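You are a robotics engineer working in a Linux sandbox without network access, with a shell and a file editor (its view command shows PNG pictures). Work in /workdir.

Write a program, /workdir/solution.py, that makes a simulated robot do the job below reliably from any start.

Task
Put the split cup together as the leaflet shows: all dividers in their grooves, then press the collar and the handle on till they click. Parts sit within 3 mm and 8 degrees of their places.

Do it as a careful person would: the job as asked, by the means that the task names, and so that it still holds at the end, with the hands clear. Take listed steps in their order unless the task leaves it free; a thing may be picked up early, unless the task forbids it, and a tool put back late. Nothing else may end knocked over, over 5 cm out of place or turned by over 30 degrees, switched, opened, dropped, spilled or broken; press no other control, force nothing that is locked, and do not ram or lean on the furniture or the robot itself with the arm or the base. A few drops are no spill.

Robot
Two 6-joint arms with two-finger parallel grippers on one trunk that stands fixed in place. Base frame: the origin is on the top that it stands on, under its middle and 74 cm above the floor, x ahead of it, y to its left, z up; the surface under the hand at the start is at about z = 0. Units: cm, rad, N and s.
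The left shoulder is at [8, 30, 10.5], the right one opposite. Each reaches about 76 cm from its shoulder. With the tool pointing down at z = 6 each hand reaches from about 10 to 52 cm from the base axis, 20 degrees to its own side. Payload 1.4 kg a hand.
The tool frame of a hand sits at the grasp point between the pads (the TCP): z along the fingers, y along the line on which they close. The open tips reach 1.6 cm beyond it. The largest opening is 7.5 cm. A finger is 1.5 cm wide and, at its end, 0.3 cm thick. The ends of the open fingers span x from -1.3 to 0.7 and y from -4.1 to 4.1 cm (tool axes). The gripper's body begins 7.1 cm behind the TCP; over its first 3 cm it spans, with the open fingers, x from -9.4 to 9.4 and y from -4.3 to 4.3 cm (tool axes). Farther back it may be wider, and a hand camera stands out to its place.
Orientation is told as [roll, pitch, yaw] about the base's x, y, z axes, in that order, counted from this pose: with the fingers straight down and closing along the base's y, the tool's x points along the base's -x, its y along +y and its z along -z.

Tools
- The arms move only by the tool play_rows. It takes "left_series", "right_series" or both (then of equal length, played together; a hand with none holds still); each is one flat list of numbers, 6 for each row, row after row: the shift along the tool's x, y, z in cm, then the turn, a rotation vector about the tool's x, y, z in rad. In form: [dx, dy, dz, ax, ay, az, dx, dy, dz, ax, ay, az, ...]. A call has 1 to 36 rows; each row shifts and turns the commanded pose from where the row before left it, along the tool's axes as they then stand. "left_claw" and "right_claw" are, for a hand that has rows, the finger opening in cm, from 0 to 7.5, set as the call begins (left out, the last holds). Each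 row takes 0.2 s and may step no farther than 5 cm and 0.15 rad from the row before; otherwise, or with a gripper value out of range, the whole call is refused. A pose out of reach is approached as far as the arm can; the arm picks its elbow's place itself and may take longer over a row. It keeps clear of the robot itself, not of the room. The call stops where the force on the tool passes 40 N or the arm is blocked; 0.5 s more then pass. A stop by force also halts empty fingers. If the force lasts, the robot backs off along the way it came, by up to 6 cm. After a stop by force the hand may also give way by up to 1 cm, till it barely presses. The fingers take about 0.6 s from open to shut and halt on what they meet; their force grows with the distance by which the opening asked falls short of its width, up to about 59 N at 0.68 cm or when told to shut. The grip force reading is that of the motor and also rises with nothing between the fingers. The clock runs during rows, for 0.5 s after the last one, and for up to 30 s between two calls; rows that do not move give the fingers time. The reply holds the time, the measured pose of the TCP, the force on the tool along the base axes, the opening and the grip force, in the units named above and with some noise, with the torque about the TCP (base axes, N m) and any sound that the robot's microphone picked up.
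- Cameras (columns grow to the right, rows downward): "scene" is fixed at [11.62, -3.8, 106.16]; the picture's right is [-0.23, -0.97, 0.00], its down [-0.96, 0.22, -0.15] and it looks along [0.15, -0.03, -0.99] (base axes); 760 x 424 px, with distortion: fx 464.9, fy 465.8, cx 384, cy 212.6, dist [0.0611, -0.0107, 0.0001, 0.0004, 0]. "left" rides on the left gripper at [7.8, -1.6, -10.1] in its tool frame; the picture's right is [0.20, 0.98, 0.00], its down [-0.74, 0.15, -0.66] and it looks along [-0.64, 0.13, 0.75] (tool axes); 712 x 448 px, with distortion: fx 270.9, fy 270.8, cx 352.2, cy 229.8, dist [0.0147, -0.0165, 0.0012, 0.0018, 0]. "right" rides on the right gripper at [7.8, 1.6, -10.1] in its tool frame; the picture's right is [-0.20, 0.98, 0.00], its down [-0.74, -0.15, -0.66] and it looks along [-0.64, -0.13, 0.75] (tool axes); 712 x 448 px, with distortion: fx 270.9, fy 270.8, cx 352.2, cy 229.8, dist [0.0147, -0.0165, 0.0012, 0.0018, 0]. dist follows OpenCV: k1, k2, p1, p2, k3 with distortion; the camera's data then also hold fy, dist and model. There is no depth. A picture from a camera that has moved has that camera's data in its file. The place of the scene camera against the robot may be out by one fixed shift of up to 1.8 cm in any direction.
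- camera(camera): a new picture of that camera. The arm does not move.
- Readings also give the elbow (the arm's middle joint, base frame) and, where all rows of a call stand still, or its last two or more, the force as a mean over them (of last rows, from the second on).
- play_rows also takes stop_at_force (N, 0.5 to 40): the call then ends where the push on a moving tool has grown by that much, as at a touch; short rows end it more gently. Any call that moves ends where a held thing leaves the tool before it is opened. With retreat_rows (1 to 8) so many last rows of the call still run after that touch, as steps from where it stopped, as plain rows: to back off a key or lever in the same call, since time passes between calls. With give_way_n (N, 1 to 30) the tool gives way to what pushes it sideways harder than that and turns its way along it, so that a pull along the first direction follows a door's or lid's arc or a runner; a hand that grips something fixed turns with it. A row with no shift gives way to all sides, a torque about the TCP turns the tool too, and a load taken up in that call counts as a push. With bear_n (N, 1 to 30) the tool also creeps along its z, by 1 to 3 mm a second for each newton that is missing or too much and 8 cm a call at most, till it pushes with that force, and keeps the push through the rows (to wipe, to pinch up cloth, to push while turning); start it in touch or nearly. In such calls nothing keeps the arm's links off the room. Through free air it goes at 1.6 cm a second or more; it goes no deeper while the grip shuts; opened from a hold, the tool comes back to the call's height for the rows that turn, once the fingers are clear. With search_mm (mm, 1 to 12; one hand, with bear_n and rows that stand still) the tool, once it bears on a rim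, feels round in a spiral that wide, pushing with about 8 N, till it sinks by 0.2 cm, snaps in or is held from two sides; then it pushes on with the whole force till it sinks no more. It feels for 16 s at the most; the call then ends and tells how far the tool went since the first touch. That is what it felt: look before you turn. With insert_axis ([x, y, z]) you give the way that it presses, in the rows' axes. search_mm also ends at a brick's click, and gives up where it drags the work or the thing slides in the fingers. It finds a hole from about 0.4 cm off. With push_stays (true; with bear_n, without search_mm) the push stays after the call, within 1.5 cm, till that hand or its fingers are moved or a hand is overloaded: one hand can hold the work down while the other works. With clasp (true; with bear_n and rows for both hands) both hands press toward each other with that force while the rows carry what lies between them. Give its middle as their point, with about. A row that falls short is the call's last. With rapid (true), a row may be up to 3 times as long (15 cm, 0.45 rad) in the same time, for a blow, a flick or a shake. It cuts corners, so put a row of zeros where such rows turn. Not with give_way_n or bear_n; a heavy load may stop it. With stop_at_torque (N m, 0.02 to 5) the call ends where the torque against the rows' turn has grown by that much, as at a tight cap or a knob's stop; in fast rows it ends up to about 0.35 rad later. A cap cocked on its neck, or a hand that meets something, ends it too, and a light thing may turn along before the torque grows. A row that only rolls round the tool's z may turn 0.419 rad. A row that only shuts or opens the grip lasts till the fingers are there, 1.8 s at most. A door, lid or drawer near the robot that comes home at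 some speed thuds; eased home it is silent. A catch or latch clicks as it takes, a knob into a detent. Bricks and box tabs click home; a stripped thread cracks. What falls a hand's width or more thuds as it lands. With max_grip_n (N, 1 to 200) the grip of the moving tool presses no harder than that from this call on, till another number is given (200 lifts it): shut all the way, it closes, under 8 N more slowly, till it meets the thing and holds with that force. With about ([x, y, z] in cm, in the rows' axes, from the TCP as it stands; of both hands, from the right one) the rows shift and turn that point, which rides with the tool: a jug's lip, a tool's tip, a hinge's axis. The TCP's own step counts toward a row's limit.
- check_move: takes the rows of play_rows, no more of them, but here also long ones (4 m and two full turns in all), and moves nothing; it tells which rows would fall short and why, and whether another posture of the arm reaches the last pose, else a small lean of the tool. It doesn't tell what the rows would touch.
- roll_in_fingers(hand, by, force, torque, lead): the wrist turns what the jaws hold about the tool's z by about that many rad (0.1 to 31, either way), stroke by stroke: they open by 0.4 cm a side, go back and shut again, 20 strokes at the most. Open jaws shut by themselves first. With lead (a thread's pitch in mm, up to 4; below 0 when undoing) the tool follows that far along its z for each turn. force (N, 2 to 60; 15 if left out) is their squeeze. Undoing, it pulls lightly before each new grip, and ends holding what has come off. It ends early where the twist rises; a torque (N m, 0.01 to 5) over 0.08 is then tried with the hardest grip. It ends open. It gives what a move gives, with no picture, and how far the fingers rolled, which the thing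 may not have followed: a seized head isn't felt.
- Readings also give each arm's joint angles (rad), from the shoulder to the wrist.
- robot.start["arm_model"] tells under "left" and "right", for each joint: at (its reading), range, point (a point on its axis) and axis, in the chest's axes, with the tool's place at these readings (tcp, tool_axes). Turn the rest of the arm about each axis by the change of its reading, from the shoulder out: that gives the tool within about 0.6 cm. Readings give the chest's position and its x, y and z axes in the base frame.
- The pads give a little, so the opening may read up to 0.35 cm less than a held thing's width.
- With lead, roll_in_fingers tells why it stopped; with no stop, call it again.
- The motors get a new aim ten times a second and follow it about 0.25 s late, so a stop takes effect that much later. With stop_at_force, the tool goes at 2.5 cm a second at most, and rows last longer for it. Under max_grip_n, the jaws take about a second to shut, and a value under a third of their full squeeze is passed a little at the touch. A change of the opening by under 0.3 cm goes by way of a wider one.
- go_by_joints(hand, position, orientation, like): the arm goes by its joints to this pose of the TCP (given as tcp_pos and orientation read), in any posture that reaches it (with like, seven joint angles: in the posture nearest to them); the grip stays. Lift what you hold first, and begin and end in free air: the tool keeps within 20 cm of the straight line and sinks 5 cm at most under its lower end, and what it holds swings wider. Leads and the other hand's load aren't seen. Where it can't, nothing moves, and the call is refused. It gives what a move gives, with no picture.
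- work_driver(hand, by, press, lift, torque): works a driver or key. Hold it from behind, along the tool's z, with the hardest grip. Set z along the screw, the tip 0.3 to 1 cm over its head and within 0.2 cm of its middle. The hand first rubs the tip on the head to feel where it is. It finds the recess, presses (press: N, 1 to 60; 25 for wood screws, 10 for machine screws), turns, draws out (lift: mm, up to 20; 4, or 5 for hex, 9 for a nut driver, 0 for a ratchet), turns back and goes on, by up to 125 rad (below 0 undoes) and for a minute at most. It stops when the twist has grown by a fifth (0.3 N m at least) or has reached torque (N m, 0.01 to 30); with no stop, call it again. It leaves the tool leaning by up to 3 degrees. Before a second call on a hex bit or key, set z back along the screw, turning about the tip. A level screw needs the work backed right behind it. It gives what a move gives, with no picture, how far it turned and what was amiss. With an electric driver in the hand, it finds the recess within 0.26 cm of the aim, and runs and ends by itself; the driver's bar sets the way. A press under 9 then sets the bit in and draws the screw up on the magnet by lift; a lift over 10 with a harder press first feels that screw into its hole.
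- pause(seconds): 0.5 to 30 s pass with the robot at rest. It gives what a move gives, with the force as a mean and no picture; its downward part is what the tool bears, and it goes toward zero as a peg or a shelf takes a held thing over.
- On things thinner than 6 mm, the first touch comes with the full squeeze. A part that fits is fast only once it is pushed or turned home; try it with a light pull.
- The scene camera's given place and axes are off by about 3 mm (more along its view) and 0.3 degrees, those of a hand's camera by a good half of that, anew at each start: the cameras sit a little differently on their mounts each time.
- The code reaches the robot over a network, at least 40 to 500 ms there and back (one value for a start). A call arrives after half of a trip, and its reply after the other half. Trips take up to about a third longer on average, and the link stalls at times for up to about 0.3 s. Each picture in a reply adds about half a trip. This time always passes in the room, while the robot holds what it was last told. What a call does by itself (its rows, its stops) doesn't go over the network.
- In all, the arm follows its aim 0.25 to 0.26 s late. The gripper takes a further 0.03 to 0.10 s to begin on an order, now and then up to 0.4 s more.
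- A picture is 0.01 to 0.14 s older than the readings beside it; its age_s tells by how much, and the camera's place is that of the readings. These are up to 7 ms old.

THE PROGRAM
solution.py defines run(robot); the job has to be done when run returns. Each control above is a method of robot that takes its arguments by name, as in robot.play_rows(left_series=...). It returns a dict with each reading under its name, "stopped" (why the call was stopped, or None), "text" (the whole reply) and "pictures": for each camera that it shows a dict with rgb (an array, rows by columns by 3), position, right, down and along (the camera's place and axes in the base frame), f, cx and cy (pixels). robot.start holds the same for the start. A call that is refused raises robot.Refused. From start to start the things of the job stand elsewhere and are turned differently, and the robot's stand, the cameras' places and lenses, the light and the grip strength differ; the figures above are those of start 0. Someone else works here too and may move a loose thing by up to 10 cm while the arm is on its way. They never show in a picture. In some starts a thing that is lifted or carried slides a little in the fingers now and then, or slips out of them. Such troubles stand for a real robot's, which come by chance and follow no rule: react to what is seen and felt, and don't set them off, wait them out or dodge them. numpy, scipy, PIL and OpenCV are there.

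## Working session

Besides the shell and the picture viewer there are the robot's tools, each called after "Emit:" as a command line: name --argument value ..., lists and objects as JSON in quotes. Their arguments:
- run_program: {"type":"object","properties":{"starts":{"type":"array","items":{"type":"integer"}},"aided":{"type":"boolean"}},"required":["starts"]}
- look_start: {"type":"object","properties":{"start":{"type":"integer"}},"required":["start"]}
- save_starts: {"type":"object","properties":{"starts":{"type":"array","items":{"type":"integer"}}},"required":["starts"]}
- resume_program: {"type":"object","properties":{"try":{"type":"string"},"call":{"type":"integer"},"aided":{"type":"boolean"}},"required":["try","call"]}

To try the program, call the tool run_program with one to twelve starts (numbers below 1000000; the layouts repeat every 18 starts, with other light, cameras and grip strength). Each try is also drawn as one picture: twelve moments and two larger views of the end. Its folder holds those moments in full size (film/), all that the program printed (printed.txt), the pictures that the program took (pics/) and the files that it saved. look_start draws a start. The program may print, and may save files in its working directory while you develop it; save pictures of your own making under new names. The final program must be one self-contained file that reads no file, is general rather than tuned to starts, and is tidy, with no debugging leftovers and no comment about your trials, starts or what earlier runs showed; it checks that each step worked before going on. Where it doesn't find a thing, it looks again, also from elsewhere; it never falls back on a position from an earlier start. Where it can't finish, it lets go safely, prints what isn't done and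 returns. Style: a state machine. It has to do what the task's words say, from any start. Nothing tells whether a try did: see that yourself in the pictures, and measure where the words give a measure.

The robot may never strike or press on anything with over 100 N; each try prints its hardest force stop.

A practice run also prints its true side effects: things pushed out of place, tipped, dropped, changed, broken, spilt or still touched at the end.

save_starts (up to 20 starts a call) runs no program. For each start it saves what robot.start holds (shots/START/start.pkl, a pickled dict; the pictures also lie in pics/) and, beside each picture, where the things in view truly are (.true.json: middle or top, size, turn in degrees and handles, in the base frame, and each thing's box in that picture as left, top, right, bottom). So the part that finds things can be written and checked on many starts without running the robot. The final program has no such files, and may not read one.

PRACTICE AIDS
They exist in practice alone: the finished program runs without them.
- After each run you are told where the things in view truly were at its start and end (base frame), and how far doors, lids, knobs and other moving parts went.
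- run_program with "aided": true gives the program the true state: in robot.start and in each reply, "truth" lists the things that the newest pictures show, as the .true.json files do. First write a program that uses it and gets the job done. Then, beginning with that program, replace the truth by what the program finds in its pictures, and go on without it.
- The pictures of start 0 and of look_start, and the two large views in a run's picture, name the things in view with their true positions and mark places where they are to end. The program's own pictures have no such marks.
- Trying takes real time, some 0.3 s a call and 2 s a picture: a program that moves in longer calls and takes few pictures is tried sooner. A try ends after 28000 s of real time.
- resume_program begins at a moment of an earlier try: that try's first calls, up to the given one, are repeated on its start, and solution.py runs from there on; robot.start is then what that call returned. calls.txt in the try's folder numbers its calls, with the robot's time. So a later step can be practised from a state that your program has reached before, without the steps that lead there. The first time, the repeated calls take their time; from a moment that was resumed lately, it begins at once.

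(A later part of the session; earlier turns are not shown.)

```bash
cd /workdir; cat src/d_view.py src/e_arm.py
```

```text
# ---------------------------------------------------------------- pictures

DICE = np.random.default_rng(1)


@dataclass
class Fit:
    pose: np.ndarray
    cov: np.ndarray
    share: float
    count: int
    misfit: float = 0.0

    @property
    def merit(self):
        """The share of the model's edges that were found, less for few edges and for straying from the prior."""
        return self.share * self.count / (self.count + 8) - 0.006 * max(0.0, self.misfit - 12)


class View:
    """One picture, taken by `eye`. Poses are given in the camera's frame; `frame` is the camera's pose as read."""

    EDGE = 0.012

    def __init__(self, picture, eye):
        self.rgb, self.eye = picture["rgb"], eye
        self.size = np.array(self.rgb.shape[1::-1])
        u, _, v = np.linalg.svd(np.c_[picture["right"], picture["down"], picture["along"]])
        self.frame = pose(picture["position"], u @ v)
        self.focal = np.array([picture["f"], picture.get("fy", picture["f"])])
        self.centre = np.array([picture["cx"], picture["cy"]])
        self.dist = np.array(picture.get("dist", np.zeros(5)), float)
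        r, g, b = np.moveaxis(self.rgb.astype(np.float32), 2, 0)
        grey = 0.3 * r + 0.5 * g + 0.2 * b
        self.level = cv2.GaussianBlur(grey, (0, 0), 2.5) + 0.15 * float(np.median(grey))
        self.channels = {"light": grey, "dark": -np.maximum.reduce([r, g, b]), "teal": (g + b) / 2 - r, "pink": (r + b) / 2 - g}
        self.blockers = []
        self._responses = {}

    def project(self, points):
        x, y = np.moveaxis(points[..., :2] / np.maximum(points[..., 2:], 1e-3), -1, 0)
        k1, k2, p1, p2, k3 = self.dist
        r2 = np.minimum(x * x + y * y, 3.0)
        gain = 1 + r2 * (k1 + r2 * (k2 + r2 * k3))
        u = x * gain + 2 * p1 * x * y + p2 * (r2 + 2 * x * x)
        v = y * gain + p1 * (r2 + 2 * y * y) + 2 * p2 * x * y
        return np.stack([u, v], axis=-1) * self.focal + self.centre

    def rays(self, pixels):
        K = np.array([[self.focal[0], 0, self.centre[0]], [0, self.focal[1], self.centre[1]], [0, 0, 1]])
        flat = cv2.undistortPoints(np.array(pixels, float).reshape(-1, 1, 2), K, self.dist)[:, 0]
        return np.c_[flat, np.ones(len(flat))]

    def open_to_view(self, points, others=(), border=3):
        """Which points lie in the picture and are not behind the hand or the other solids."""
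        pixels = self.project(points)
        seen = (points[:, 2] > 1) & np.all((pixels > border) & (pixels < self.size - 1 - border), axis=1)
        for solid, T, grow in [*self.blockers, *others]:
            back = inv(T)
            seen[seen] = ~solid.hides(back[:3, 3], apply(back, points[seen]), grow)
        return seen

    def edges(self, solid, T, others=(), stride=1):
        """The solid's visible edge points, their pixels, and normals toward the falling channel."""
        eye, lighter = inv(T)[:3, 3], solid.lighter(self.frame[2, :3] @ T[:3, :3])
        facing = np.einsum("nkj,nj->nk", solid.normals, unit(eye - solid.points))
        outline = (facing[:, 0] > 0) != (facing[:, 1] > 0)
        crease = (facing.min(1) > 0) & (np.abs(lighter) > 0.12)
        index = np.flatnonzero(outline | crease)[::stride]
        index = index[self.open_to_view(apply(T, solid.points[index]), others)]
        outward = unit(solid.normals[index].sum(1))
        beside = solid.points[index] + 0.01 * outward
        depth = np.where(outline[index, None] & (solid.shade != "light"), 3.0, 1.0)
        index = index[~solid.hides(eye, eye + (beside - eye) * depth)]
        tangents, outward = solid.tangents[index], unit(solid.normals[index].sum(1))
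        grazing = np.cross(tangents, unit(eye - solid.points[index]))
        facing = unit(grazing) * np.sign(np.sum(grazing * outward, axis=1, keepdims=True))
        points = solid.rounded(index, np.where(outline[index, None], facing, outward))
        side = np.where((lighter[index, None] > 0) == (solid.shade == "light"), solid.normals[index, 1], solid.normals[index, 0])
        away = np.where(outline[index, None], outward, side)
        pixels = self.project(apply(T, points))
        across = unit(self.project(apply(T, points + 0.01 * tangents)) - pixels)[:, ::-1] * [1, -1]
        sign = np.sum((self.project(apply(T, points + 0.01 * away)) - pixels) * across, axis=1)
        kept = 1.15 * norm(grazing, axis=1) > 0.2 + 0.8 * (0.618 * index % 1)
        return points[kept], pixels[kept], (across * np.sign(sign)[:, None])[kept]

    def group_edges(self, members, T, others=(), stride=1):
        for k, (solid, place) in enumerate(members):
            if solid.shade:
                rest = [(s, T @ p, 0.0) for s, p in members[:k] + members[k + 1:]]
                points, pixels, across = self.edges(solid, T @ place, [*others, *rest], stride)
                if len(points):
                    yield solid, place, points, pixels, across

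    def measure(self, shade, pixels, across, reach):
        """Offset and strength of the best edge within `reach` pixels along each normal."""
        offsets = np.arange(-reach - 1.5, reach + 1.6, 0.5)
        sideways = across[:, ::-1] * [1, -1]
        grid = pixels[:, None] + offsets[:, None] * across[:, None]
        profile = sum(cv2.remap(self.channels[shade], (grid + s * sideways[:, None]).astype(np.float32), None,
                                cv2.INTER_CUBIC, borderMode=cv2.BORDER_REPLICATE) for s in (-1, 0, 1)) / 3
        fall = (profile[:, :-4] + profile[:, 1:-3] - profile[:, 3:-1] - profile[:, 4:]) / 3
        level = cv2.remap(self.level, grid[:, 3:-3].astype(np.float32), None, cv2.INTER_LINEAR,
                          borderMode=cv2.BORDER_REPLICATE)
        before, at, after = fall[:, :-2], fall[:, 1:-1], fall[:, 2:]
        contrast = np.where((at >= before) & (at > after), at / level, 0)
        merit = np.minimum(contrast, 0.15) * np.exp(-0.5 * (offsets[3:-3] / (0.8 * reach)) ** 2)
        best = np.arange(len(pixels)), merit.argmax(1)
        curve = np.minimum(before[best] - 2 * at[best] + after[best], -1e-6)
        fine = np.clip(0.5 * (before[best] - after[best]) / curve, -0.5, 0.5)
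        return offsets[3:-3][best[1]] + 0.5 * fine, contrast[best]

    def _linearise(self, members, T, others, reach):
        rows = []
        for solid, place, points, pixels, across in self.group_edges(members, T, others):
            offset, strength = self.measure(solid.shade, pixels, across, reach)
            rows.append(np.c_[apply(place, points), across, pixels + across * offset[:, None], strength])
        return np.vstack(rows) if rows else np.zeros((0, 8))

    def fit(self, members, prior, cov, start=None, others=(), reaches=(6, 4, 2.5, 1.5)):
        """Fits a rigid group of (solid, place) to the picture, weighed against the prior pose."""
        T, weight = prior if start is None else start, inv(cov)
        result = Fit(T, cov, 0.0, 0)
        for reach in reaches:
            rows = self._linearise(members, T, others, reach)
            if len(rows) < 8:
                return Fit(T, cov, 0.0, len(rows))
            points, across, target, strength = rows[:, :3], rows[:, 3:5], rows[:, 5:7], rows[:, 7]
            trust = np.clip((strength - self.EDGE) / 0.06, 0, 1)
            for width in reach * np.array([0.8, 0.55, 0.4, 0.3]):
                seen = apply(T, points)
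                error = np.sum((target - self.project(seen)) * across, axis=1)
                pull = np.c_[across * self.focal, -np.sum(across * self.focal * seen[:, :2], axis=1) / seen[:, 2]]
                pull = pull / seen[:, 2:] @ T[:3, :3]
                jacobian = np.c_[pull, np.cross(points, pull)]
                w = trust / (1 + (error / width) ** 2) ** 2 / (1.0 + 0.3 * reach) ** 2
                normal = jacobian.T @ (jacobian * w[:, None]) + weight
                away = twist_between(prior, T)
                T = nudge(T, np.linalg.solve(normal, jacobian.T @ (w * error) - weight @ away))
            hit = np.clip((strength - self.EDGE) / 0.02, 0, 1) * np.exp(-0.5 * (error / 0.9) ** 2)
            result = Fit(T, inv(normal), float(hit.mean()), len(rows), float(away @ weight @ away))
        return result

    def shaded(self, shade):
        """How surely each pixel has this shade, from 0 to 1."""
        teal, pink = (np.clip(self.channels[colour] / self.level / 0.08 - 1.5, 0, 1) for colour in ("teal", "pink"))
        if shade != "dark":
            return teal if shade == "teal" else pink
        return np.clip((0.8 - self.channels[shade] / np.median(self.channels[shade])) / 0.2, 0, 1) * (1 - np.maximum(teal, pink))

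    def has_shade(self, solid, T, others):
        """Whether most spots just within the solid's edges have its shade, and no divider's colour instead."""
        _, pixels, across = self.edges(solid, T, others)
        u, v = np.round(pixels - 2 * across).astype(int).T
        tinted = {colour: self.channels[colour][v, u] > 0.16 * self.level[v, u] for colour in ("teal", "pink")}
        channel = self.channels[solid.shade]
        right = tinted.get(solid.shade, (channel[v, u] > np.median(channel)) & ~tinted["teal"] & ~tinted["pink"])
        return right.sum() > (0.7 if solid.shade == "dark" else 0.45) * len(right)

    def _response(self, shade, scale):
        """How well each place of the reduced picture suits an edge, for 16 directions."""
        if (shade, scale) not in self._responses:
            smooth = cv2.GaussianBlur(self.channels[shade], (0, 0), 0.8)
            gx, gy = (cv2.Sobel(smooth, cv2.CV_32F, *d) / (8 * self.level) for d in ((1, 0), (0, 1)))
            size = np.hypot(gx, gy) + 1e-6
            maps = []
            for angle in np.arange(16) * pi / 8:
                agree = np.clip(-(gx * np.cos(angle) + gy * np.sin(angle)) / size, 0, 1) ** 6
                wide = cv2.dilate((agree * np.clip((size - self.EDGE) / 0.05, 0, 1)).astype(np.float32),
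                                  np.ones((scale + 1, scale + 1)))
                maps.append(cv2.GaussianBlur(wide, (0, 0), 0.6 * scale)[::scale, ::scale])
            self._responses[shade, scale] = np.pad(np.array(maps), ((0, 0), (64, 64), (64, 64)))
        return self._responses[shade, scale]

    def slide(self, members, T, reach, others=(), scale=2, stride=3):
        """Slides the group's outline over the picture; gives the best score and the pose turned there."""
        half = min(int(reach / scale), 63)
        total, count, middle = 0.0, 0, []
        for solid, _, _, pixels, across in self.group_edges(members, T, others, stride):
            windows = np.lib.stride_tricks.sliding_window_view(
                self._response(solid.shade, scale), (2 * half + 1, 2 * half + 1), axis=(1, 2))
            u, v = (np.round(pixels / scale).astype(int) + 64 - half).T
            direction = np.round(np.arctan2(across[:, 1], across[:, 0]) * 8 / pi).astype(int) % 16
            total = total + windows[direction, v, u].sum(0)
            count += len(pixels)
            middle += list(pixels)
        if count < 8:
            return 0.0, T
        v, u = np.unravel_index(np.argmax(total), total.shape)
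        middle = np.mean(middle, axis=0)
        a, b = unit(self.rays([middle, middle + scale * np.array([u - half, v - half])]))
        return total[v, u] / (count + 8), pose(R=rot(np.cross(a, b))) @ T

    def locate(self, members, prior, cov, others=()):
        """Like `fit`, but first searches as widely as the prior is unsure."""
        corners = np.vstack([apply(place, box(*np.c_[solid.low, solid.high].ravel())) for solid, place in members])
        draws = [nudge(prior, twist) for twist in DICE.multivariate_normal(np.zeros(6), cov, 24)]
        moves = np.array([self.project(apply(T, corners)) for T in draws]) - self.project(apply(prior, corners))
        blur = np.median(norm(moves, axis=2))
        warp = np.median(norm(moves - np.median(moves, axis=1, keepdims=True), axis=2))
        best = self.fit(members, prior, cov, others=others, reaches=(6, 4, 2.5, 1.5)[int(blur < 1.5):])
        if blur > 2.5:
            tries = [prior] + draws[:int(max(0, 5 * warp - 5))]
            slid = sorted((self.slide(members, T, 3 * blur + 6, others) for T in tries), key=by_score, reverse=True)
            fits = [self.fit(members, prior, cov, T, others, (6, 5, 4, 2.5, 1.5)) for _, T in slid[:3]]
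            best = max([best] + fits, key=lambda fit: fit.merit)
        return best

    def blobs(self, shade, grid, size, others, count):
        """The points of a regular grid around which the picture has most of this shade, at this size in cells."""
        points = grid.reshape(-1, 3)
        seen = self.open_to_view(points, others).reshape(grid.shape[:2]).astype(np.float32)
        values = cv2.remap(cv2.blur(self.channels[shade], (3, 3)), self.project(grid).astype(np.float32), None, cv2.INTER_LINEAR)
        near, far = (cv2.GaussianBlur(values * seen, (0, 0), s) / (cv2.GaussianBlur(seen, (0, 0), s) + 1e-3)
                     for s in (size, 2.2 * size))
        contrast = (near - far) * cv2.GaussianBlur(seen, (0, 0), size)
        peaks = np.flatnonzero((contrast >= cv2.dilate(contrast, np.ones((9, 9)))) & (contrast > 0.5))
        return points[peaks[np.argsort(-contrast.ravel()[peaks])[:count]]]


# ---------------------------------------------------------------- the arms' geometry

DOWN = np.diag([-1.0, 1.0, -1.0])
JOINT_LOW = np.array([-2.2, -1.536, -1.28, -3.107, -1.536, -2.059])
JOINT_HIGH = np.array([2.2, 2.059, 1.483, -0.035, 1.536, 2.059])
JOINT_ROOM = 0.07
LOW_WEIGHT = np.array([1, 1, 0.2, 1, 1, 1])  # a nearly straight elbow has little reach left
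JOINT_REACH = np.array([45, 45, 40, 25, 20, 10])  # how far each joint sweeps the hand, per rad
JOINT_AXES = np.array([Z, Y, Y, Y, X, Z])
LINKS = np.array([(0, 0, 0), (2, 0, 0), (0, 0, 26.4), (24.5, 0, 6), (0, 0, -7.4), (0, 0, 0)])
FLANGE = pose((-4.4, 0, -16.63), DOWN)

FINGER_SECTIONS = [box(-0.4, 0.9, 0, 0.25, 1.55, 1.6), box(-3.3, 0.9, 0, 0.75, -1.35, -1.3),
                   box(-6.8, 0.9, 0, 2.3, -5.05, -5.0), box(-9.4, 0.9, 0, 2.3, -7.0, -6.95)]
FINGER_PIECES = [np.vstack(pair) for pair in zip(FINGER_SECTIONS, FINGER_SECTIONS[1:])]
FINGERS = [Solid(FINGER_PIECES, step=0.6), Solid([mirrored(piece, 1) for piece in FINGER_PIECES], step=0.6)]
PALM = Solid([box(-9.4, 1.2, -5, 5, -10, -6.2), box(-7.6, -1.2, -3.2, 3.2, -19, -10)], step=1.0)
CAMERA_BODY = Solid([box(5.8, 9.8, -2, 2, -12.5, -8.6), box(-1.2, 7, -1, 1, -13.5, -11)], step=1.0)
LIMBS = {1: Solid([box(-3.8, 3.8, -4, 4, -5, 29)], step=3),
         2: Solid([box(-3.5, 6, -4, 4, -3, 9.5), box(6, 27.5, -3.2, 3.2, 3, 9)], step=2),
         3: Solid([box(-3.5, 3.5, -3.5, 3.5, -10.5, 3)], step=2)}


def tool_axes(heading, tilt, roll=0.0):
    """The fingers lean by `tilt` from straight down toward `heading`."""
    return rz(heading) @ ry(-tilt) @ rz(roll) @ DOWN


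def link_frames(shoulder, q):
    """The frame after each joint and, last, the tool's."""
    frames = [pose(shoulder)]
    for link, axis, angle in zip(LINKS, JOINT_AXES, q):
        frames.append(frames[-1] @ pose(link, rot(axis * angle)))
    return frames[1:] + [frames[-1] @ FLANGE]


def joints_for(shoulder, T):
    """Joint angles for one tool pose or a stack of them; the elbow is straight for what is too far."""
    wrist = T[..., :3, 3] - 4.4 * T[..., :3, 0] - 16.63 * T[..., :3, 2] - shoulder
    pan = np.arctan2(wrist[..., 1], wrist[..., 0])
    M = T[..., :3, :3] @ DOWN
    c, s = np.cos(pan)[..., None], np.sin(pan)[..., None]
    ahead, aside = c * M[..., 0, :] + s * M[..., 1, :], c * M[..., 1, :] - s * M[..., 0, :]
    pitch = np.arctan2(ahead[..., 2], M[..., 2, 2])
    r = np.hypot(wrist[..., 0], wrist[..., 1]) - 2 + 7.4 * np.sin(pitch)
    h = wrist[..., 2] + 7.4 * np.cos(pitch)
    upper, fore, span = 26.4, np.hypot(24.5, 6), np.hypot(r, h)
    span = np.clip(span, 3, upper + fore - 1e-3)
    lift = np.arctan2(r, h) - np.arccos((upper ** 2 + span ** 2 - fore ** 2) / (2 * upper * span))
    bend = pi - np.arccos((upper ** 2 + fore ** 2 - span ** 2) / (2 * upper * fore)) - np.arctan2(24.5, 6)
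    return np.stack([pan, lift, bend, pitch - lift - bend, -np.arcsin(np.clip(aside[..., 2], -1, 1)),
                     np.arctan2(aside[..., 0], aside[..., 1])], axis=-1)


def joint_room(q):
    """How far the joints are from their nearest limit."""
    return np.minimum((q - JOINT_LOW) * LOW_WEIGHT, JOINT_HIGH - q).min(-1)


def within_limits(q, room):
    return np.clip(q, JOINT_LOW + room / LOW_WEIGHT, JOINT_HIGH - room)


def gravity_loads(frames):
    """The torque, in N m, that the arm's weight puts on each joint."""
    weights = [(1, (0, 0, 13), 13.7), (2, (12, 0, 5), 8.8), (2, (24.5, 0, 6), 4.9), (6, (-4, 0, -14), 12.8)]
    loads = np.zeros(6)
    for link, centre, weight in weights:
        for j in range(1, min(link, 4) + 1):
            lever, axis = apply(frames[link], centre) - frames[j][:3, 3], frames[j][:3, :3] @ JOINT_AXES[j]
            loads[j] += weight * (lever[0] * axis[1] - lever[1] * axis[0]) / 100
    return loads


# ---------------------------------------------------------------- estimation

class Guess:
    """A pose together with its dependence on the belief's unknowns (as twists along its own axes)."""

    def __init__(self, T, jacobian):
        self.pose, self.jacobian = T, jacobian

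    def __matmul__(self, other):
        return Guess(self.pose @ other.pose, adjoint(inv(other.pose)) @ self.jacobian + other.jacobian)

    def inverse(self):
        return Guess(inv(self.pose), -adjoint(self.pose) @ self.jacobian)


class Belief:
    """A Kalman filter over the arms' errors and the things' poses, in slots of six numbers."""

    SIZE = 132

    def __init__(self):
        self.mean, self.cov, self.used = np.zeros(self.SIZE), np.zeros((self.SIZE, self.SIZE)), 0

    def new_slot(self, deviations):
        slot = slice(self.used, self.used + 6)
        self.used += 6
        self.reset(slot, np.diag(np.square(np.broadcast_to(deviations, 6))))
        return slot

    def reset(self, slot, cov):
        self.mean[slot] = self.cov[slot] = self.cov[:, slot] = 0
        self.cov[slot, slot] = cov

    def copy(self, guess, slot):
        """Lets the slot stand for the guess, as it is now."""
        shared = guess.jacobian @ self.cov
        self.mean[slot], self.cov[slot], self.cov[:, slot] = 0, shared, shared.T
        self.cov[slot, slot] = shared @ guess.jacobian.T

    def save(self):
        return self.mean.copy(), self.cov.copy()

    def restore(self, saved):
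        self.mean[:], self.cov[:] = saved

    def fade(self, slot, keep, added):
        self.mean[slot] *= keep
        self.cov[slot] *= keep
        self.cov[:, slot] *= keep
        self.cov[slot, slot] += added

    def guess(self, anchor, slot):
        return Guess(nudge(anchor, self.mean[slot]), np.eye(self.SIZE)[slot])

    def spread_of(self, guess):
        return guess.jacobian @ self.cov @ guess.jacobian.T

    def absorb(self, guess, prior_cov, fit):
        """Takes in a fit that was made with this guess and covariance as its prior."""
        gain = self.cov @ guess.jacobian.T @ inv(prior_cov)
        self.mean += gain @ twist_between(guess.pose, fit.pose)
        self.cov -= gain @ (prior_cov - fit.cov) @ gain.T
        self.cov = (self.cov + self.cov.T) / 2


class Thing:
    """Something with a pose relative to its parent: the board, the cup, a hand or (None) the base.

    A thing that is `astray` may lie any way up, off the board, or lean on something.
    """

    def __init__(self, belief, name, kind=None, seat=None, holder=None):
        self.belief, self.name, self.kind, self.seat, self.holder = belief, name, kind, seat, holder
        self.slot = belief.new_slot(1.0)
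        self.parent = self.anchor = self.last_place = None
        self.astray = False

    def put(self, parent, local, cov):
        self.parent, self.anchor = parent, local
        self.belief.reset(self.slot, cov)

    def forget(self):
        self.parent = self.anchor = None

    def lose(self, astray=False):
        """Forgets the pose, but not the place at which to begin the search."""
        if self.known:
            self.last_place = apply(self.pose, self.kind.solid.middle)
        self.astray |= astray
        self.forget()

    def loosen(self, cov):
        self.belief.fade(self.slot, 1.0, cov)

    @property
    def known(self):
        return self.anchor is not None

    @property
    def local(self):
        return nudge(self.anchor, self.belief.mean[self.slot])

    def guess(self):
        own = self.belief.guess(self.anchor, self.slot)
        return self.parent.guess() @ own if self.parent else own

    @property
    def pose(self):
        return self.parent.pose @ self.local if self.parent else self.local


# ---------------------------------------------------------------- one arm

class Arm:
    """Joint angles and poses are true ones, as far as known, unless they are called `read` or `aim`."""

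    DRIFT = 0.008

    def __init__(self, robot, side, belief):
        self.robot, self.name, self.belief = robot, side, belief
        self.shoulder = np.array([6, 30 if side == "left" else -30, 10.5])
        self.offsets, self.sag = belief.new_slot(0.04), belief.new_slot([0, 0.004, 0.006, 0.015, 0.015, 0])
        self.drift = belief.new_slot(self.DRIFT)
        self.mount_slot = belief.new_slot([0.18] * 3 + [0.005] * 3)
        self.reply, self.load, self.grip, self.clicks = robot.start, None, None, 0
        self.opening = self.reply[side + "_opening"]
        self.aim = self._read_pose()
        self.read = joints_for(self.shoulder, self.aim)
        self.mount = self.mean_mount = inv(self.aim) @ View(robot.start["pictures"][side], self).frame
        self.pictures = 0

    def _read_pose(self):
        roll, pitch, yaw = self.reply[self.name + "_orientation"]
        return pose(self.reply[self.name + "_tcp_pos"], rz(yaw) @ ry(pitch) @ rx(roll) @ DOWN)

    def _note(self, T):
        """Takes a new reading; what was learnt about the place just left fades with the way gone."""
        q = joints_for(self.shoulder, T)
        way = np.abs(q - self.read)
        keep = np.exp(-norm(way) / 1.5)
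        play = 0.0015 ** 2 * np.minimum(way / 0.02, 1)
        self.belief.fade(self.drift, keep, np.diag((1 - keep ** 2) * self.DRIFT ** 2 + play))
        self.read = q

    def _error_map(self, q):
        rows = np.zeros((6, Belief.SIZE))
        rows[:, self.offsets] = rows[:, self.drift] = np.eye(6)
        rows[:, self.sag] = np.diag(gravity_loads(link_frames(self.shoulder, q)) - [0, 6, 4, 0, 0, 0])
        return rows

    def error(self, q):
        return self._error_map(q) @ self.belief.mean

    @property
    def joints(self):
        return self.read + self.error(self.read)

    def tool_at(self, q):
        return link_frames(self.shoulder, q)[-1]

    @property
    def pose(self):
        return self.tool_at(self.joints)

    def guess(self):
        *frames, tool = link_frames(self.shoulder, self.joints)
        columns = [adjoint(inv(tool) @ frame)[:, 3:] @ axis for frame, axis in zip(frames, JOINT_AXES)]
        return Guess(tool, np.array(columns).T @ self._error_map(self.read))

    def camera(self):
        return self.guess() @ self.belief.guess(self.mount, self.mount_slot)

    def room(self, T):
        """The joints' room to their limits at one tool pose or a stack of them."""
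        return joint_room(joints_for(self.shoulder, T) - self.belief.mean[self.offsets])

    def hand(self, T, opening):
        return [(FINGERS[0], T @ pose((0, opening / 2, 0))), (FINGERS[1], T @ pose((0, -opening / 2, 0))),
                (PALM, T), (CAMERA_BODY, T @ pose((0, self.mount[1, 3], 0)))]

    def bodies(self, q=None, opening=None):
        """The hand, the wrist, the forearm and the upper arm."""
        frames = link_frames(self.shoulder, self.joints if q is None else q)
        hand = self.hand(frames[-1], self.opening if opening is None else opening)
        return hand + [(LIMBS[k], frames[k]) for k in (3, 2, 1)]

    def _listen(self, reply):
        heard = [line for line in reply["text"].splitlines() if line.startswith("heard")]
        self.clicks += any("snap" in line or "click" in line for line in heard)
        return reply

    def picture(self):
        view = View(self._listen(self.robot.camera(camera=self.name))["pictures"][self.name], self)
        self.pictures += 1
        self.mean_mount = blend(self.mean_mount, inv(self.tool_at(self.read)) @ view.frame, 1 / self.pictures)
        self._note(view.frame @ inv(self.mean_mount))
        hand = self.hand(inv(nudge(self.mount, self.belief.mean[self.mount_slot])), self.opening)
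        view.blockers = [(solid, T, 0.3) for solid, T in hand[:3]]
        return view

    def _reachable(self, aim):
        q = joints_for(self.shoulder, aim)
        return aim if joint_room(q) > 0.015 else self.tool_at(within_limits(q, 0.015))

    def _play(self, aims, claw=None):
        """Plays read poses as rows. Gives False if the arm was stopped or fell short."""
        options = {} if claw is None else {self.name + "_claw": float(claw)}
        for first in range(0, len(aims), 36):
            chunk = aims[first:first + 36]
            rows = [twist_between(a, b) for a, b in zip([self.aim] + chunk, chunk)]
            self.reply = self._listen(self.robot.play_rows(**{self.name + "_series": np.ravel(rows).tolist()}, **options))
            self.aim, self.opening = chunk[-1], self.reply[self.name + "_opening"]
            self._note(self._read_pose())
            DBG_reply(self)  #DBG
            if self.reply["stopped"] or "out of reach" in self.reply["text"]:
                self.aim = self._read_pose()
                return False
        return True

    def _to_aim(self, q):
        return self.tool_at(within_limits(q - self.error(q), 0.02))

    def _rows(self, corners, step):
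        """Fills in aims between read poses, evenly in the joints."""
        aims = []
        for A, B in zip(corners, corners[1:]):
            a, b = joints_for(self.shoulder, A), joints_for(self.shoulder, B)
            count = 1
            while True:
                leg = [self.tool_at(a + (b - a) * k / count) for k in range(count + 1)]
                strides = np.array([twist_between(u, v) for u, v in zip(leg, leg[1:])])
                worst = max(norm(strides[:, :3], axis=1).max() / step, norm(strides[:, 3:], axis=1).max() / 0.13)
                if worst <= 1:
                    break
                count = int(count * worst) + 1
            aims += leg[1:] + [B]
        return aims

    def travel(self, stops, claw=None, step=3.5):
        """Goes through free air by these joint angles. The servo's present lag is carried along."""
        self.aim = self.tool_at(self.read)
        corners = [self._reachable(self.aim)] + [self._to_aim(q) for q in stops]
        return self._play(corners[:1] + self._rows(corners, step), claw)

    def go(self, T, step=1.5):
        """A short, straight move of the tool through free air."""
        start = self.pose
        count = int(norm(T[:3, 3] - start[:3, 3]) / step) + 1
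        stops = [joints_for(self.shoulder, blend(start, T, (k + 1) / count)) for k in range(count)]
        self.aim = self.tool_at(self.read)
        aims = [self._to_aim(q) for q in stops]
        return self._play(self._fill(aims + aims[-1:]))

    def _fill(self, aims):
        filled, aims = [], [self._reachable(aim) for aim in [self.aim] + aims]
        for a, b in zip(aims, aims[1:]):
            twist = twist_between(a, b)
            count = int(max(norm(twist[:3]) / 3, norm(twist[3:]) / 0.1)) + 1
            filled += [blend(a, b, (k + 1) / count) for k in range(count)]
        return filled if aims[0] is self.aim else aims[:1] + filled

    def steer(self, twists):
        """Moves the aim on from where it is, also in touch: each twist, in the tool's axes, counts from here."""
        return self._play(self._fill([nudge(self.aim, twist) for twist in twists]))

    def set_fingers(self, opening):
        return self._play(self._fill([self.aim] * 4), opening)

    def grips(self, grip):
        """Whether the shut fingers stand as far apart as that grip's width."""
        return max(0.09, grip.width - 0.6) < self.opening < grip.width + 0.4

    @property
    def lag(self):
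        """How far the aim lies beyond the reading, in the base's axes."""
        return self.aim[:3, 3] - self.tool_at(self.read)[:3, 3]
```

```bash
cd /workdir; cat src/f_cell.py
```

```text
# ---------------------------------------------------------------- the work cell

class Trouble(Exception):
    """A step did not work out; the state machine takes stock and tries again."""


FIT_NOISE = spread(0.015, 0.0015)
NO_SLACK = np.zeros((6, 6))
HINT, GOOD_FIT, SURE_FIT, FEWEST_EDGES = 0.27, 0.42, 0.72, 50
PARKED = np.array([0.2, -0.25, -0.1, -0.3, 0, 0])
VIEW_AXES = np.array([tool_axes(radians(heading), radians(tilt), radians(roll))
                      for heading in range(-180, 180, 15) for tilt in (-5, 8, 20, 32, 45, 58)
                      for roll in (0, 30, -30, 60, -60, 90, -90)])


@dataclass
class Find:
    """A pose at which a search has seen a thing, and where its middle is."""
    merit: float
    pose: np.ndarray
    place: np.ndarray


def shortest_route(lengths, free):
    """The nodes after node 0 on the shortest route to node 1 whose legs are all free, or None."""
    passed = set()
    while True:
        distances, before = dijkstra(lengths, indices=0, return_predecessors=True)
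        if np.isinf(distances[1]):
            return None
        route = [1]
        while route[0]:
            route.insert(0, before[route[0]])
        for a, b in sorted(zip(route, route[1:]), key=min):
            if (a, b) not in passed and not free(a, b):
                lengths[a, b] = lengths[b, a] = np.inf
                break
            passed.add((a, b))
        else:
            return route[1:]


class Standpoint:
    """A camera's pose that stays: it stands in for a hand's camera when a picture is kept while the arm moves on."""
    name = "kept"

    def __init__(self, belief):
        self.belief, self.frame = belief, None
        self.slot = belief.new_slot([1.0] * 3 + [0.006] * 3)

    def keep(self, view):
        camera = view.eye.camera()
        self.belief.copy(camera, self.slot)
        self.frame, view.eye = camera.pose, self
        return view

    def camera(self):
        return self.belief.guess(self.frame, self.slot)


class SceneCamera(Standpoint):
    name = "scene"

    def __init__(self, robot, belief):
        super().__init__(belief)
        self.robot = robot

    def picture(self):
        view = View(self.robot.camera(camera=self.name)["pictures"][self.name], self)
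        self.frame = view.frame
        return view


class Haze:
    """A grid of values around a place that tell how well the pictures agree that a part's shade is there."""

    STEP = 0.4

    def __init__(self, place):
        self.origin = np.r_[place[:2] - 14, -self.STEP]
        self.points = self.origin + self.STEP * np.moveaxis(np.indices((70, 70, 50)), 0, -1)
        self.values = np.zeros(self.points.shape[:3])

    def _mean(self, values, points):
        cells = np.clip(np.round((points - self.origin) / self.STEP).astype(int), 0, np.array(values.shape) - 1)
        return values[tuple(np.moveaxis(cells, -1, 0))].mean(-1)

    def poses(self, solid):
        """Poses in which the solid lies within high values, the best first: random ones that have climbed uphill."""
        probes = DICE.permutation(solid.probes - solid.middle)[:90]
        weights = np.maximum(self.values.ravel(), 0) ** 3 + 1e-12
        turns = Rotation.from_quat(DICE.normal(size=(40000, 4))).as_matrix()
        middles = DICE.choice(self.points.reshape(-1, 3), len(turns), p=weights / weights.sum())
        middles -= np.einsum("nij,nj->ni", turns, DICE.choice(probes, len(turns)))
        for blur, keep, strides in ((2.0, 1500, [1.0] * 12), (1.0, 500, [0.6] * 30), (0.6, 200, [0.3] * 40 + [0.15] * 30)):
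            values = gaussian_filter(maximum_filter(self.values, int(1.5 * blur) | 1), blur)
            scores = self._mean(values, probes @ turns.transpose(0, 2, 1) + middles[:, None])
            turns, middles, scores = (each[np.argsort(-scores)[:keep]] for each in (turns, middles, scores))
            for stride in strides:
                moved = middles + DICE.normal(0, 0.6 * stride, (keep, 3))
                turned = turns @ Rotation.from_rotvec(DICE.normal(0, stride / solid.radius, (keep, 3))).as_matrix()
                new = self._mean(values, probes @ turned.transpose(0, 2, 1) + moved[:, None])
                better = new > scores
                turns[better], middles[better], scores[better] = turned[better], moved[better], new[better]
        return [pose(middles[k] - turns[k] @ solid.middle, turns[k]) for k in np.argsort(-scores)]


class Cell:
    """What is known of the things and the arms, and the ways to look at them and move among them."""

    def __init__(self, robot):
        self.belief = belief = Belief()
        self.arms = self.left, self.right = Arm(robot, "left", belief), Arm(robot, "right", belief)
        self.scene, self.standpoints = SceneCamera(robot, belief), [Standpoint(belief) for _ in range(5)]
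        self.board, self.cup = Thing(belief, "board"), Thing(belief, "cup", CUP)
        self.parts = [Thing(belief, *step) for step in STEPS]
        self.seated = []

    def other(self, arm):
        return self.right if arm is self.left else self.left

    @property
    def clicks(self):
        return self.left.clicks + self.right.clicks

    def fixtures(self):
        if not self.board.known:
            return [(POLE, HERE), (UNSURVEYED, HERE)]
        T = self.board.pose
        on_board = [(BOARD, HERE), (LEAFLET, HERE), *FITTINGS]
        return [(TABLE, HERE), (POLE, HERE)] + [(solid, T @ place) for solid, place in on_board]

    def things(self, *but):
        return [(thing.kind.solid, thing.pose) for thing in [self.cup, *self.parts] if thing.known and thing not in but]

    def obstacles(self, arm, *but):
        return self.fixtures() + self.things(arm.load, *but) + self.other(arm).bodies()

    def seats(self, part):
        seat = self.cup.pose @ part.seat
        return [seat] if part.kind.twin is None else [seat, seat @ part.kind.twin]

    def on_board(self, point, margin=0.0):
        place = apply(inv(self.board.pose), point)[:2]
        return np.all((place > BOARD.low[:2] - margin) & (place < BOARD.high[:2] + margin))

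    # -- seeing

    def _built_in(self, thing):
        """The parts that are fitted as one with the cup, once they hide much of it."""
        return self.seated if thing is self.cup and len(self.seated) >= 4 else []

    def _members(self, thing):
        members = [(thing.kind.solid, HERE)] + [(NEST, HERE)] * (thing is self.cup)
        return members + [(part.kind.solid, part.seat) for part in self._built_in(thing)]

    def _landmarks(self, thing):
        """What a search goes by: for the cup, also the dividers in their holders."""
        standing = [part for part in self.parts if thing is self.cup and part.holder is not None]
        return self._members(thing) + [(part.kind.solid, part.holder) for part in standing]

    def _in_the_way(self, eye, thing, grow=0.06):
        """What may hide the thing, in the camera's frame."""
        solids = [(solid, T, grow) for solid, T in self.things(thing, *self._built_in(thing))]
        if self.board.known:
            solids += [(solid, T, 0.05) for solid, T in self.fixtures()[3:]]
            if thing.kind.solid.shade == "dark":
                solids.append((BOARD, self.board.pose, 0.25))
        if eye not in self.standpoints:
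            solids += [(solid, T, 0.3 + grow) for arm in self.arms if arm is not eye for solid, T in arm.bodies()]
        back = inv(eye.camera().pose)
        return [(solid, back @ T, by) for solid, T, by in solids]

    def _fit(self, thing, view):
        """Fits a thing where it is believed to be; a good fit goes into the belief."""
        guess = view.eye.camera().inverse() @ thing.guess()
        cov, ray = self.belief.spread_of(guess) + FIT_NOISE, inv(guess.pose)[:3, 3] - thing.kind.solid.middle
        cov[:3, :3] += np.outer(ray, ray) * thing.kind.depth_doubt ** 2
        fit = view.locate(self._members(thing), guess.pose, cov, self._in_the_way(view.eye, thing))
        DBG_fit(self, view.eye, view, thing, guess, fit, GOOD_FIT)  #DBG
        good = fit.merit >= GOOD_FIT and (thing is not self.cup or fit.count >= FEWEST_EDGES)
        if good:
            self.belief.absorb(guess, cov, fit)
        return good, fit.merit, fit.count

    def sight(self, thing, *views, slacks=(NO_SLACK,)):
        """Measures a thing in pictures from which nothing has moved since; False if it is not seen in any.

        `slacks` are ever wider covariances by which it may have moved. A wider one is taken only
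        if all the pictures together fit clearly better with it.
        """
        before, best = self.belief.save(), (-np.inf, False, None)
        for rank, slack in enumerate(slacks):
            for order in [views, views[::-1]][:len(views) if rank else 1]:
                self.belief.restore(before)
                thing.loosen(slack)
                DBG_hold()  #DBG
                good, merits, counts = zip(*(self._fit(thing, view) for view in order))
                edges = sum(counts) + 1
                score = np.dot(merits, counts) / edges - rank * (0.03 + 2 / edges)
                DBG_release(score > best[0] and (any(good) or not rank), rank, score)  #DBG
                if score > best[0] and (any(good) or not rank):
                    best = score, any(good), self.belief.save()
            if best[0] > SURE_FIT:
                break
        DBG_flush()  #DBG
        self.belief.restore(best[2] if best[1] else before)
        return best[1]

    def is_gone(self, thing, views):
        """Whether the pictures show the thing's place, but not the thing."""
        before = self.belief.save()
        DBG_hold()  #DBG
        _, merits, counts = zip(*(self._fit(thing, view) for view in views))
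        self.belief.restore(before)
        return max(merits) < HINT and max(counts) >= 20

    def look(self, eye, *things):
        """One picture; gives those of the things that were seen where they are believed to be."""
        view = eye.picture()
        return [thing for thing in things if thing.known and self.sight(thing, view)]

    def lying(self, thing, T, shift, turn, lean=0.015):
        """The covariance of a thing that lies at about this pose."""
        middle = pose(apply(T, thing.kind.solid.middle))
        return carry_spread(spread([shift, shift, 0.03 + 3 * lean], [lean, lean, turn]), middle, T)

    def lay(self, thing, T, shift=1.0, turn=0.1, lean=0.015):
        """Believes that the thing lies at about this pose; the cup also tells where the board is."""
        if thing is self.cup:
            level = pose((*T[:2, 3], BOARD_TOP), rz(yaw_of(T)))
            self.board.put(None, level, spread([shift, shift, 0.03], [0.002, 0.002, turn]))
            self.cup.put(self.board, HERE, spread([0.06, 0.06, 0.01], [0.002, 0.002, 0.01]))
        else:
            thing.put(self.board, inv(self.board.pose) @ T, self.lying(thing, T, shift, turn, lean))

    def _seeds(self, thing, view, near):
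        """Places where the thing's middle may be, each with the level that it would rest on.

        They are patches of its colour, or for the cup all that both arms reach.
        """
        frame, solid = view.eye.camera().pose, thing.kind.solid
        if thing is self.cup:
            seeds = np.array([(x, y, 5.0) for x in range(23, 42, 6) for y in range(-21, 16, 5)])
            return [(seed, BOARD_TOP) for seed in seeds[view.open_to_view(apply(inv(frame), seeds))]]
        xs, ys = np.meshgrid(np.arange(10, 56, 0.5), np.arange(-54, 44, 0.5))
        heights = np.full_like(xs, BOARD_TOP + 0.6 * min(solid.high - solid.low))
        grid = apply(inv(frame), np.stack([xs, ys, heights], axis=-1))
        seeds = apply(frame, view.blobs(solid.shade, grid, solid.radius, self._in_the_way(view.eye, thing, 0.5), 12))
        seeds = [seed for seed in seeds if seed[0] > 13 and (thing.astray or self.on_board(seed, 3.0))
                 and (view.eye is self.scene or norm(seed - frame[:3, 3]) < 45)]
        seeds = seeds[:4] if near is None else [near] + [seed for seed in seeds if norm(seed - near) < 13][:2]
        return [(seed, BOARD_TOP * self.on_board(seed)) for seed in seeds]

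    def _candidates(self, thing, view, near):
        """Resting poses whose outlines suit the picture, the best first, each with the weight of such a rest."""
        kind, frame = thing.kind, view.eye.camera().pose
        back = inv(frame)

        def on_ray(T, point):
            """T, moved at its height till its middle is seen where this point is."""
            middle, eye = apply(T, kind.solid.middle), frame[:3, 3]
            return shifted(T, eye + (point - eye) * (middle[2] - eye[2]) / min(point[2] - eye[2], -1) - middle)

        def slide(weight, T, by, members=self._members(thing)):
            reach = by * view.focal[0] / max(apply(back @ T, kind.solid.middle)[2], 5)
            score, found = view.slide(members, back @ T, reach, scale=2 + int(reach > 40))
            return score * weight, weight, on_ray(T, apply(frame @ found, kind.solid.middle))

        slid = [slide(1.0, self.board.pose @ holder, 1.0) for holder in HOLDERS if thing.holder is not None]
        slid += [slide(1.0 if rank < 2 else 0.92, on_ray(kind.resting(rz(yaw) @ rest, 0, 0, level), seed), 2 + 0.25 * kind.solid.radius)
                 for seed, level in self._seeds(thing, view, near)
                 for rank, rest in enumerate(kind.rests[:None if thing.astray else kind.usual])
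                 for yaw in np.arange(0, 2 * pi, pi / 12)]
        slid = [max((slide(weight, kind.turned(T, turn), 1.0, self._landmarks(thing)) for turn in (-0.09, 0, 0.09)), key=by_score)
                for _, weight, T in sorted(slid, key=by_score, reverse=True)[:40]]
        candidates = []
        for _, weight, T in sorted(slid, key=by_score, reverse=True):
            if not any(kind.alike(T, other, 0.4, 0.06) for _, other in candidates):
                candidates.append((weight, T))
        return candidates

    def search(self, thing, view, near=None):
        """Searches the picture, or its part near a place, for a loose thing; the best find at each place."""
        thing.forget()
        kind, camera, others = thing.kind, view.eye.camera(), self._in_the_way(view.eye, thing)
        taken = [(solid, T) for solid, T in self.things() + self.fixtures()[3:] * self.board.known
                 if solid.shade == kind.solid.shade or not thing.astray]
        possible = ((weight, T) for weight, T in self._candidates(thing, view, near)
                    if any(gap([(kind.solid, shifted(T, 0.8 * way))], taken, 0.0) > -0.3 for way in (0 * X, X, -X, Y, -Y)))
        finds = []
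        for weight, T in islice(possible, 10):
            cov = self.lying(thing, T, 0.6, 0.12) + carry_spread(self.belief.spread_of(camera), camera.pose, T)
            fit = view.locate(self._landmarks(thing), inv(camera.pose) @ T, cov, others)
            in_sight = view.open_to_view(apply(fit.pose, kind.solid.points), others).mean()
            merit, seen = weight * fit.merit * min(1.0, 1.5 * in_sight), camera.pose @ fit.pose
            if merit > HINT and view.has_shade(kind.solid, fit.pose, others):
                place = apply(seen, kind.solid.middle)
                resting = kind.turned(T, rotvec(seen[:3, :3] @ T[:3, :3].T)[2])
                resting[:2, 3] += (place - apply(T, kind.solid.middle))[:2]
                finds.append(Find(merit, resting, place))
        finds.sort(key=lambda find: -find.merit)
        finds = [find for k, find in enumerate(finds) if all(norm(find.place - other.place) > 5 for other in finds[:k])]
        DBG_search(self, view.eye, view, thing, finds)  #DBG
        return finds

    def _haze(self, part, views, place):
        """Each picture votes for the spots that show the part's shade, unless a known thing has it, and against others."""
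        haze, shade = Haze(place), part.kind.solid.shade
        for view in views:
            back, others = inv(view.eye.camera().pose), self._in_the_way(view.eye, part, 0.15)
            alike = [(solid, T, 0.3) for solid, T, _ in others if solid.shade == shade or solid is LEAFLET]
            shaded = cv2.dilate(view.shaded(shade), np.ones((5, 5)))
            for values, points in zip(haze.values, apply(back, haze.points)):
                votes = 3 * cv2.remap(shaded, view.project(points).astype(np.float32), None, cv2.INTER_LINEAR) - 2
                votes[votes > 0] *= 0.2 + 0.8 * view.open_to_view(9 * points[votes > 0], alike)
                values += votes * view.open_to_view(points.reshape(-1, 3), others).reshape(votes.shape) / len(views)
        for values, points in zip(haze.values, haze.points):
            values.flat[~clear_of(points.reshape(-1, 1, 3), self.things() + self.fixtures(), -0.3)] = -1
        haze.values = np.maximum(haze.values, -1)
        return haze

    def _weigh(self, part, T, views, shift, turn):
        """Fits the part to all the pictures from this pose on, and leaves the belief as it is: (merit, pose)."""
        before, parent, anchor = self.belief.save(), part.parent, part.anchor
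        self.lay(part, T, shift, turn, turn)
        DBG_hold()  #DBG
        good, merits, counts = zip(*(self._fit(part, view) for view in views))
        DBG_trace(part, T, part.pose, merits, counts)  #DBG
        found = part.pose
        self.belief.restore(before)
        part.parent, part.anchor = parent, anchor
        taken = any(solid is part.kind.solid and part.kind.alike(found, other, 0.8, 0.2) for solid, other in self.things(part))
        return (0.5 if taken or sum(good) < 2 else 1.0) * np.dot(merits, counts) / (sum(counts) + 20), found

    def trace(self, part, views, place):
        """Searches kept pictures for a part that may lie any way near this place; True if it is found."""
        kind, seat = part.kind, self.cup.pose @ part.seat
        poses = [seat, seat @ pose(kind.entry * Z)]
        poses += [find.pose for view in views[:3] for find in self.search(part, view, place)[:1]]
        for T in self._haze(part, views, place).poses(kind.solid):
            if len(poses) < 17 and not any(kind.alike(T, other, 0.8, 0.25) for other in poses):
                poses.append(T)
        fits = sorted((self._weigh(part, T, views, 0.3, 0.08) for T in poses), key=by_score, reverse=True)[:4]
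        fits += [self._weigh(part, T, views[::-1], 0.15, 0.04) for _, T in fits]
        _, T = max(fits, key=by_score)
        fits += [self._weigh(part, T @ turn, views, 0.2, 0.05) for turn in kind.lookalikes]
        merit, T = max(fits, key=by_score)
        flat = kind.settled(T, BOARD_TOP * self.on_board(apply(T, kind.solid.middle)))
        self.lay(part, *((flat, 0.2, 0.04) if kind.alike(T, flat, 0.3, 0.07) else (T, 0.1, 0.02, 0.02)))
        DBG("traced", merit, kind.alike(T, flat, 0.3, 0.07), apply(T, kind.solid.middle), "up", T[2, :3], "yaw", np.degrees(yaw_of(T)), DBG_truth(" ".join(part.name.split()[-2:])))  #DBG
        if merit > 0.5 and self.sight(part, *views):
            return True
        part.forget()
        return False

    def likelier_turn(self, part, views):
        """The look-alike turn of the part that suits the pictures clearly better than its believed pose, if any."""
        own, *others = (self._weigh(part, part.pose @ turn, views, 0.15, 0.03)[0] for turn in (HERE, *part.kind.lookalikes))
        DBG("LOOKALIKE", part.name, round(own, 2), np.array(others))  #DBG
        return part.kind.lookalikes[np.argmax(others)] if max(others) > max(own + 0.04, 0.55) else None

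    # -- moving

    def clearance(self, arm, q, obstacles, opening=None, enough=3.0):
        bodies = arm.bodies(q, opening)
        load = [(arm.load.kind.solid, bodies[2][1] @ arm.load.local)] if arm.load else []
        return min(gap(bodies + load, obstacles, enough), gap(bodies[:4] + load, bodies[-1:], enough))

    def displaced(self, arm, q, by):
        """The joints for the tool, or the foot of its load, shifted so; the hand leans where its joints require it."""
        T, pivot, offsets = arm.tool_at(q), np.zeros(3), arm.belief.mean[arm.offsets]
        if arm.load:
            corners = apply(arm.load.local, arm.load.kind.solid.corners)
            heights = apply(T, corners)[:, 2]
            pivot = corners[heights < heights.min() + 1].mean(0)

        def miss(joints):
            U = arm.tool_at(joints)
            return np.r_[apply(U, pivot) - apply(T, pivot) - by, 4 * rotvec(U[:3, :3] @ T[:3, :3].T)]

        bounds = [within_limits(limit, JOINT_ROOM) + offsets for limit in (JOINT_LOW, JOINT_HIGH)]
        return least_squares(miss, np.clip(q, *bounds), bounds=bounds, xtol=1e-3, max_nfev=12).x

    def way(self, arm, goal, opening=None):
        """Joint stops that lead to the goal clear of everything, or None.

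        The stops are chosen from poses above and behind the way's two ends, and from random high ones.
        """
        start, obstacles = arm.joints, self.obstacles(arm)
        ends = [(arm.tool_at(q)[:3, 3], self.clearance(arm, q, obstacles, opening)) for q in (start, goal)]
        if ends[1][1] < 0 or arm.room(arm.tool_at(goal)) < 0:
            return None

        def clear(q, wanted, share):
            """The pose keeps the wanted clearance, or near the way's two ends a share of what they have."""
            tip = arm.tool_at(q)[:3, 3]
            need = min(wanted, *(min(room - 0.15, share * room) + 0.3 * max(norm((tip - at)[:2]), norm(tip - at) - 5)
                                 for at, room in ends))
            return need <= -0.3 or self.clearance(arm, q, obstacles, opening, need + 0.01) >= need

        def free(a, b, *terms):
            count = int(np.abs(b - a) @ JOINT_REACH / 2.5) + 2
            return all(clear(a + (b - a) * k / count, *terms) for k in sorted(range(1, count), key=lambda k: -(k & -k)))

        if free(start, goal, 2.5, 1.0):
            return [goal]
        stops = [self.displaced(arm, q, distance * direction) for q in (start, goal)
                 for direction in (Z, -arm.tool_at(q)[:3, 2]) for distance in (2, 4.5, 7.5, 11, 16)]
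        for more, *terms in ((8, 2.5, 1.0), (12, 1.0, 1.0), (30, 1.0, 0.4)):
            for _ in range(more):
                middle = start + (goal - start) * DICE.uniform()
                middle[1:4] += (PARKED - middle)[1:4] * DICE.uniform(0.3, 1)
                stops.append(within_limits(middle + DICE.normal(0, 0.01 * more + 0.1, 6), JOINT_ROOM))
            nodes = np.array([start, goal] + [q for q in stops if clear(q, *terms)])
            route = shortest_route(norm((nodes[:, None] - nodes) * JOINT_REACH, axis=2) + 2,
                                   lambda a, b: free(nodes[a], nodes[b], *terms))
            if route:
                return list(nodes[route])
        return None

    def _free_fingers(self, arm, opening):
        """Lifts the hand, if it must, till its fingers can open or shut to this width without meeting anything."""
        obstacles, stops, widths = self.obstacles(arm), [arm.joints], np.linspace(arm.opening, opening, 8)
        while len(stops) < 6 and any(gap(arm.bodies(stops[-1], width)[:2], obstacles, 0.4) < 0.4 for width in widths):
            stops.append(self.displaced(arm, stops[-1], 1.5 * Z))
        if stops[1:]:
            DBG("freeing fingers", arm.name, len(stops) - 1)  #DBG
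            arm.travel(stops[1:])

    def reach(self, arm, goal, opening=None):
        """Goes to these joint angles, anew from where the arm falls short. Gives False if there is no way."""
        if opening is not None and abs(opening - arm.opening) > 0.2:
            self._free_fingers(arm, opening)
        for _ in range(3):
            stops = self.way(arm, goal, opening)
            if stops is None or arm.travel(stops, opening):
                return stops is not None
            if arm.reply["stopped"]:
                raise Trouble(f"the {arm.name} arm was stopped on its way")
        return False

    def move(self, arm, goal, opening=None):
        """Goes to these joint angles; the other arm makes way if it must."""
        if not (self.reach(arm, goal, opening) or (self.park(self.other(arm)) and self.reach(arm, goal, opening))):
            raise Trouble(f"the {arm.name} arm found no free way")

    def park(self, arm):
        """Takes an empty hand up and aside; True if it has gone there."""
        goal = PARKED * [np.sign(arm.shoulder[1]), 1, 1, 1, 1, 1]
        return not arm.load and norm(goal - arm.joints) > 0.2 and self.reach(arm, goal)

    def has_room(self, arm, T):
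        """Whether the arm reaches this tool pose, and all of it behind the fingers fits there."""
        bulk = arm.bodies(joints_for(arm.shoulder, T))[2:]
        return arm.room(T) > 0 and gap(bulk, self.obstacles(arm), 0.0) > -0.25

    def vantages(self, arm, target, wishes, distance, subject=(), avoid=(), margin=2.0, size=1.5):
        """Joint angles from which the arm's camera sees the target, the best first.

        `wishes` are the directions to look along. The `subject` things do not count as being in the way
        of the target and what lies within `size` of it.
        """
        eye = arm.mount[:3, 3]
        poses, costs = [], []
        for slant, extra in ((0.33, 0.0), (0.5, 0.15)):
            directions = VIEW_AXES @ unit(np.array([-slant, -0.05 * eye[1], 1]))
            off = np.arccos(np.clip(directions @ unit(np.array(wishes, float)).T, -1, 1)).min(1)
            for stretch in (1.0, 1.15, 1.35, 1.6):
                stack = np.tile(HERE, (len(VIEW_AXES), 1, 1))
                stack[:, :3, :3], stack[:, :3, 3] = VIEW_AXES, target - stretch * distance * directions - VIEW_AXES @ eye
                poses.append(stack)
                costs.append(off + extra + 0.8 * (stretch - 1))
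        poses, costs = np.vstack(poses), np.concatenate(costs)
        keep = (arm.room(poses) > 1.5 * JOINT_ROOM) & (poses[:, 2, 3] > (7.0 if self.board.known else 19.0))
        poses, joints = poses[keep], joints_for(arm.shoulder, poses[keep])
        costs = costs[keep] + 0.06 * norm(joints - arm.joints, axis=1)
        order = np.argsort(costs)[:3000]
        poses, joints = poses[order], joints[order]
        obstacles = self.obstacles(arm) + list(avoid)
        screens = self.things(arm.load, *subject) + self.other(arm).bodies() + list(avoid)
        eyes = poses[:, :3, :3] @ eye + poses[:, :3, 3]
        hidden = [sum(solid.hides(apply(inv(T), target + size * off), apply(inv(T), eyes)) for solid, T in screens) > 0
                  for off in (0 * X, X, -X, Y, -Y)]
        outline = np.vstack([apply(T, solid.corners) for solid, T in arm.hand(HERE, 7.5)[2:]] + [(0, 0, 1.6)])
        outlines = outline @ poses[:, :3, :3].transpose(0, 2, 1) + poses[:, None, :3, 3]
        for k in np.flatnonzero((np.mean(hidden, axis=0) < 0.3) & clear_of(outlines, obstacles, margin))[:300]:
            if self.clearance(arm, joints[k], obstacles, 7.5, margin) >= margin:
                yield joints[k]

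    def watch(self, arm, target, wishes, distance, **options):
        """Brings an empty hand's camera to bear on the target. Gives False if it cannot."""
        vantages = self.vantages(arm, np.array(target, float), wishes, distance, **options)
        return any(self.reach(arm, q, 7.5) for q in islice(vantages, 6))
```

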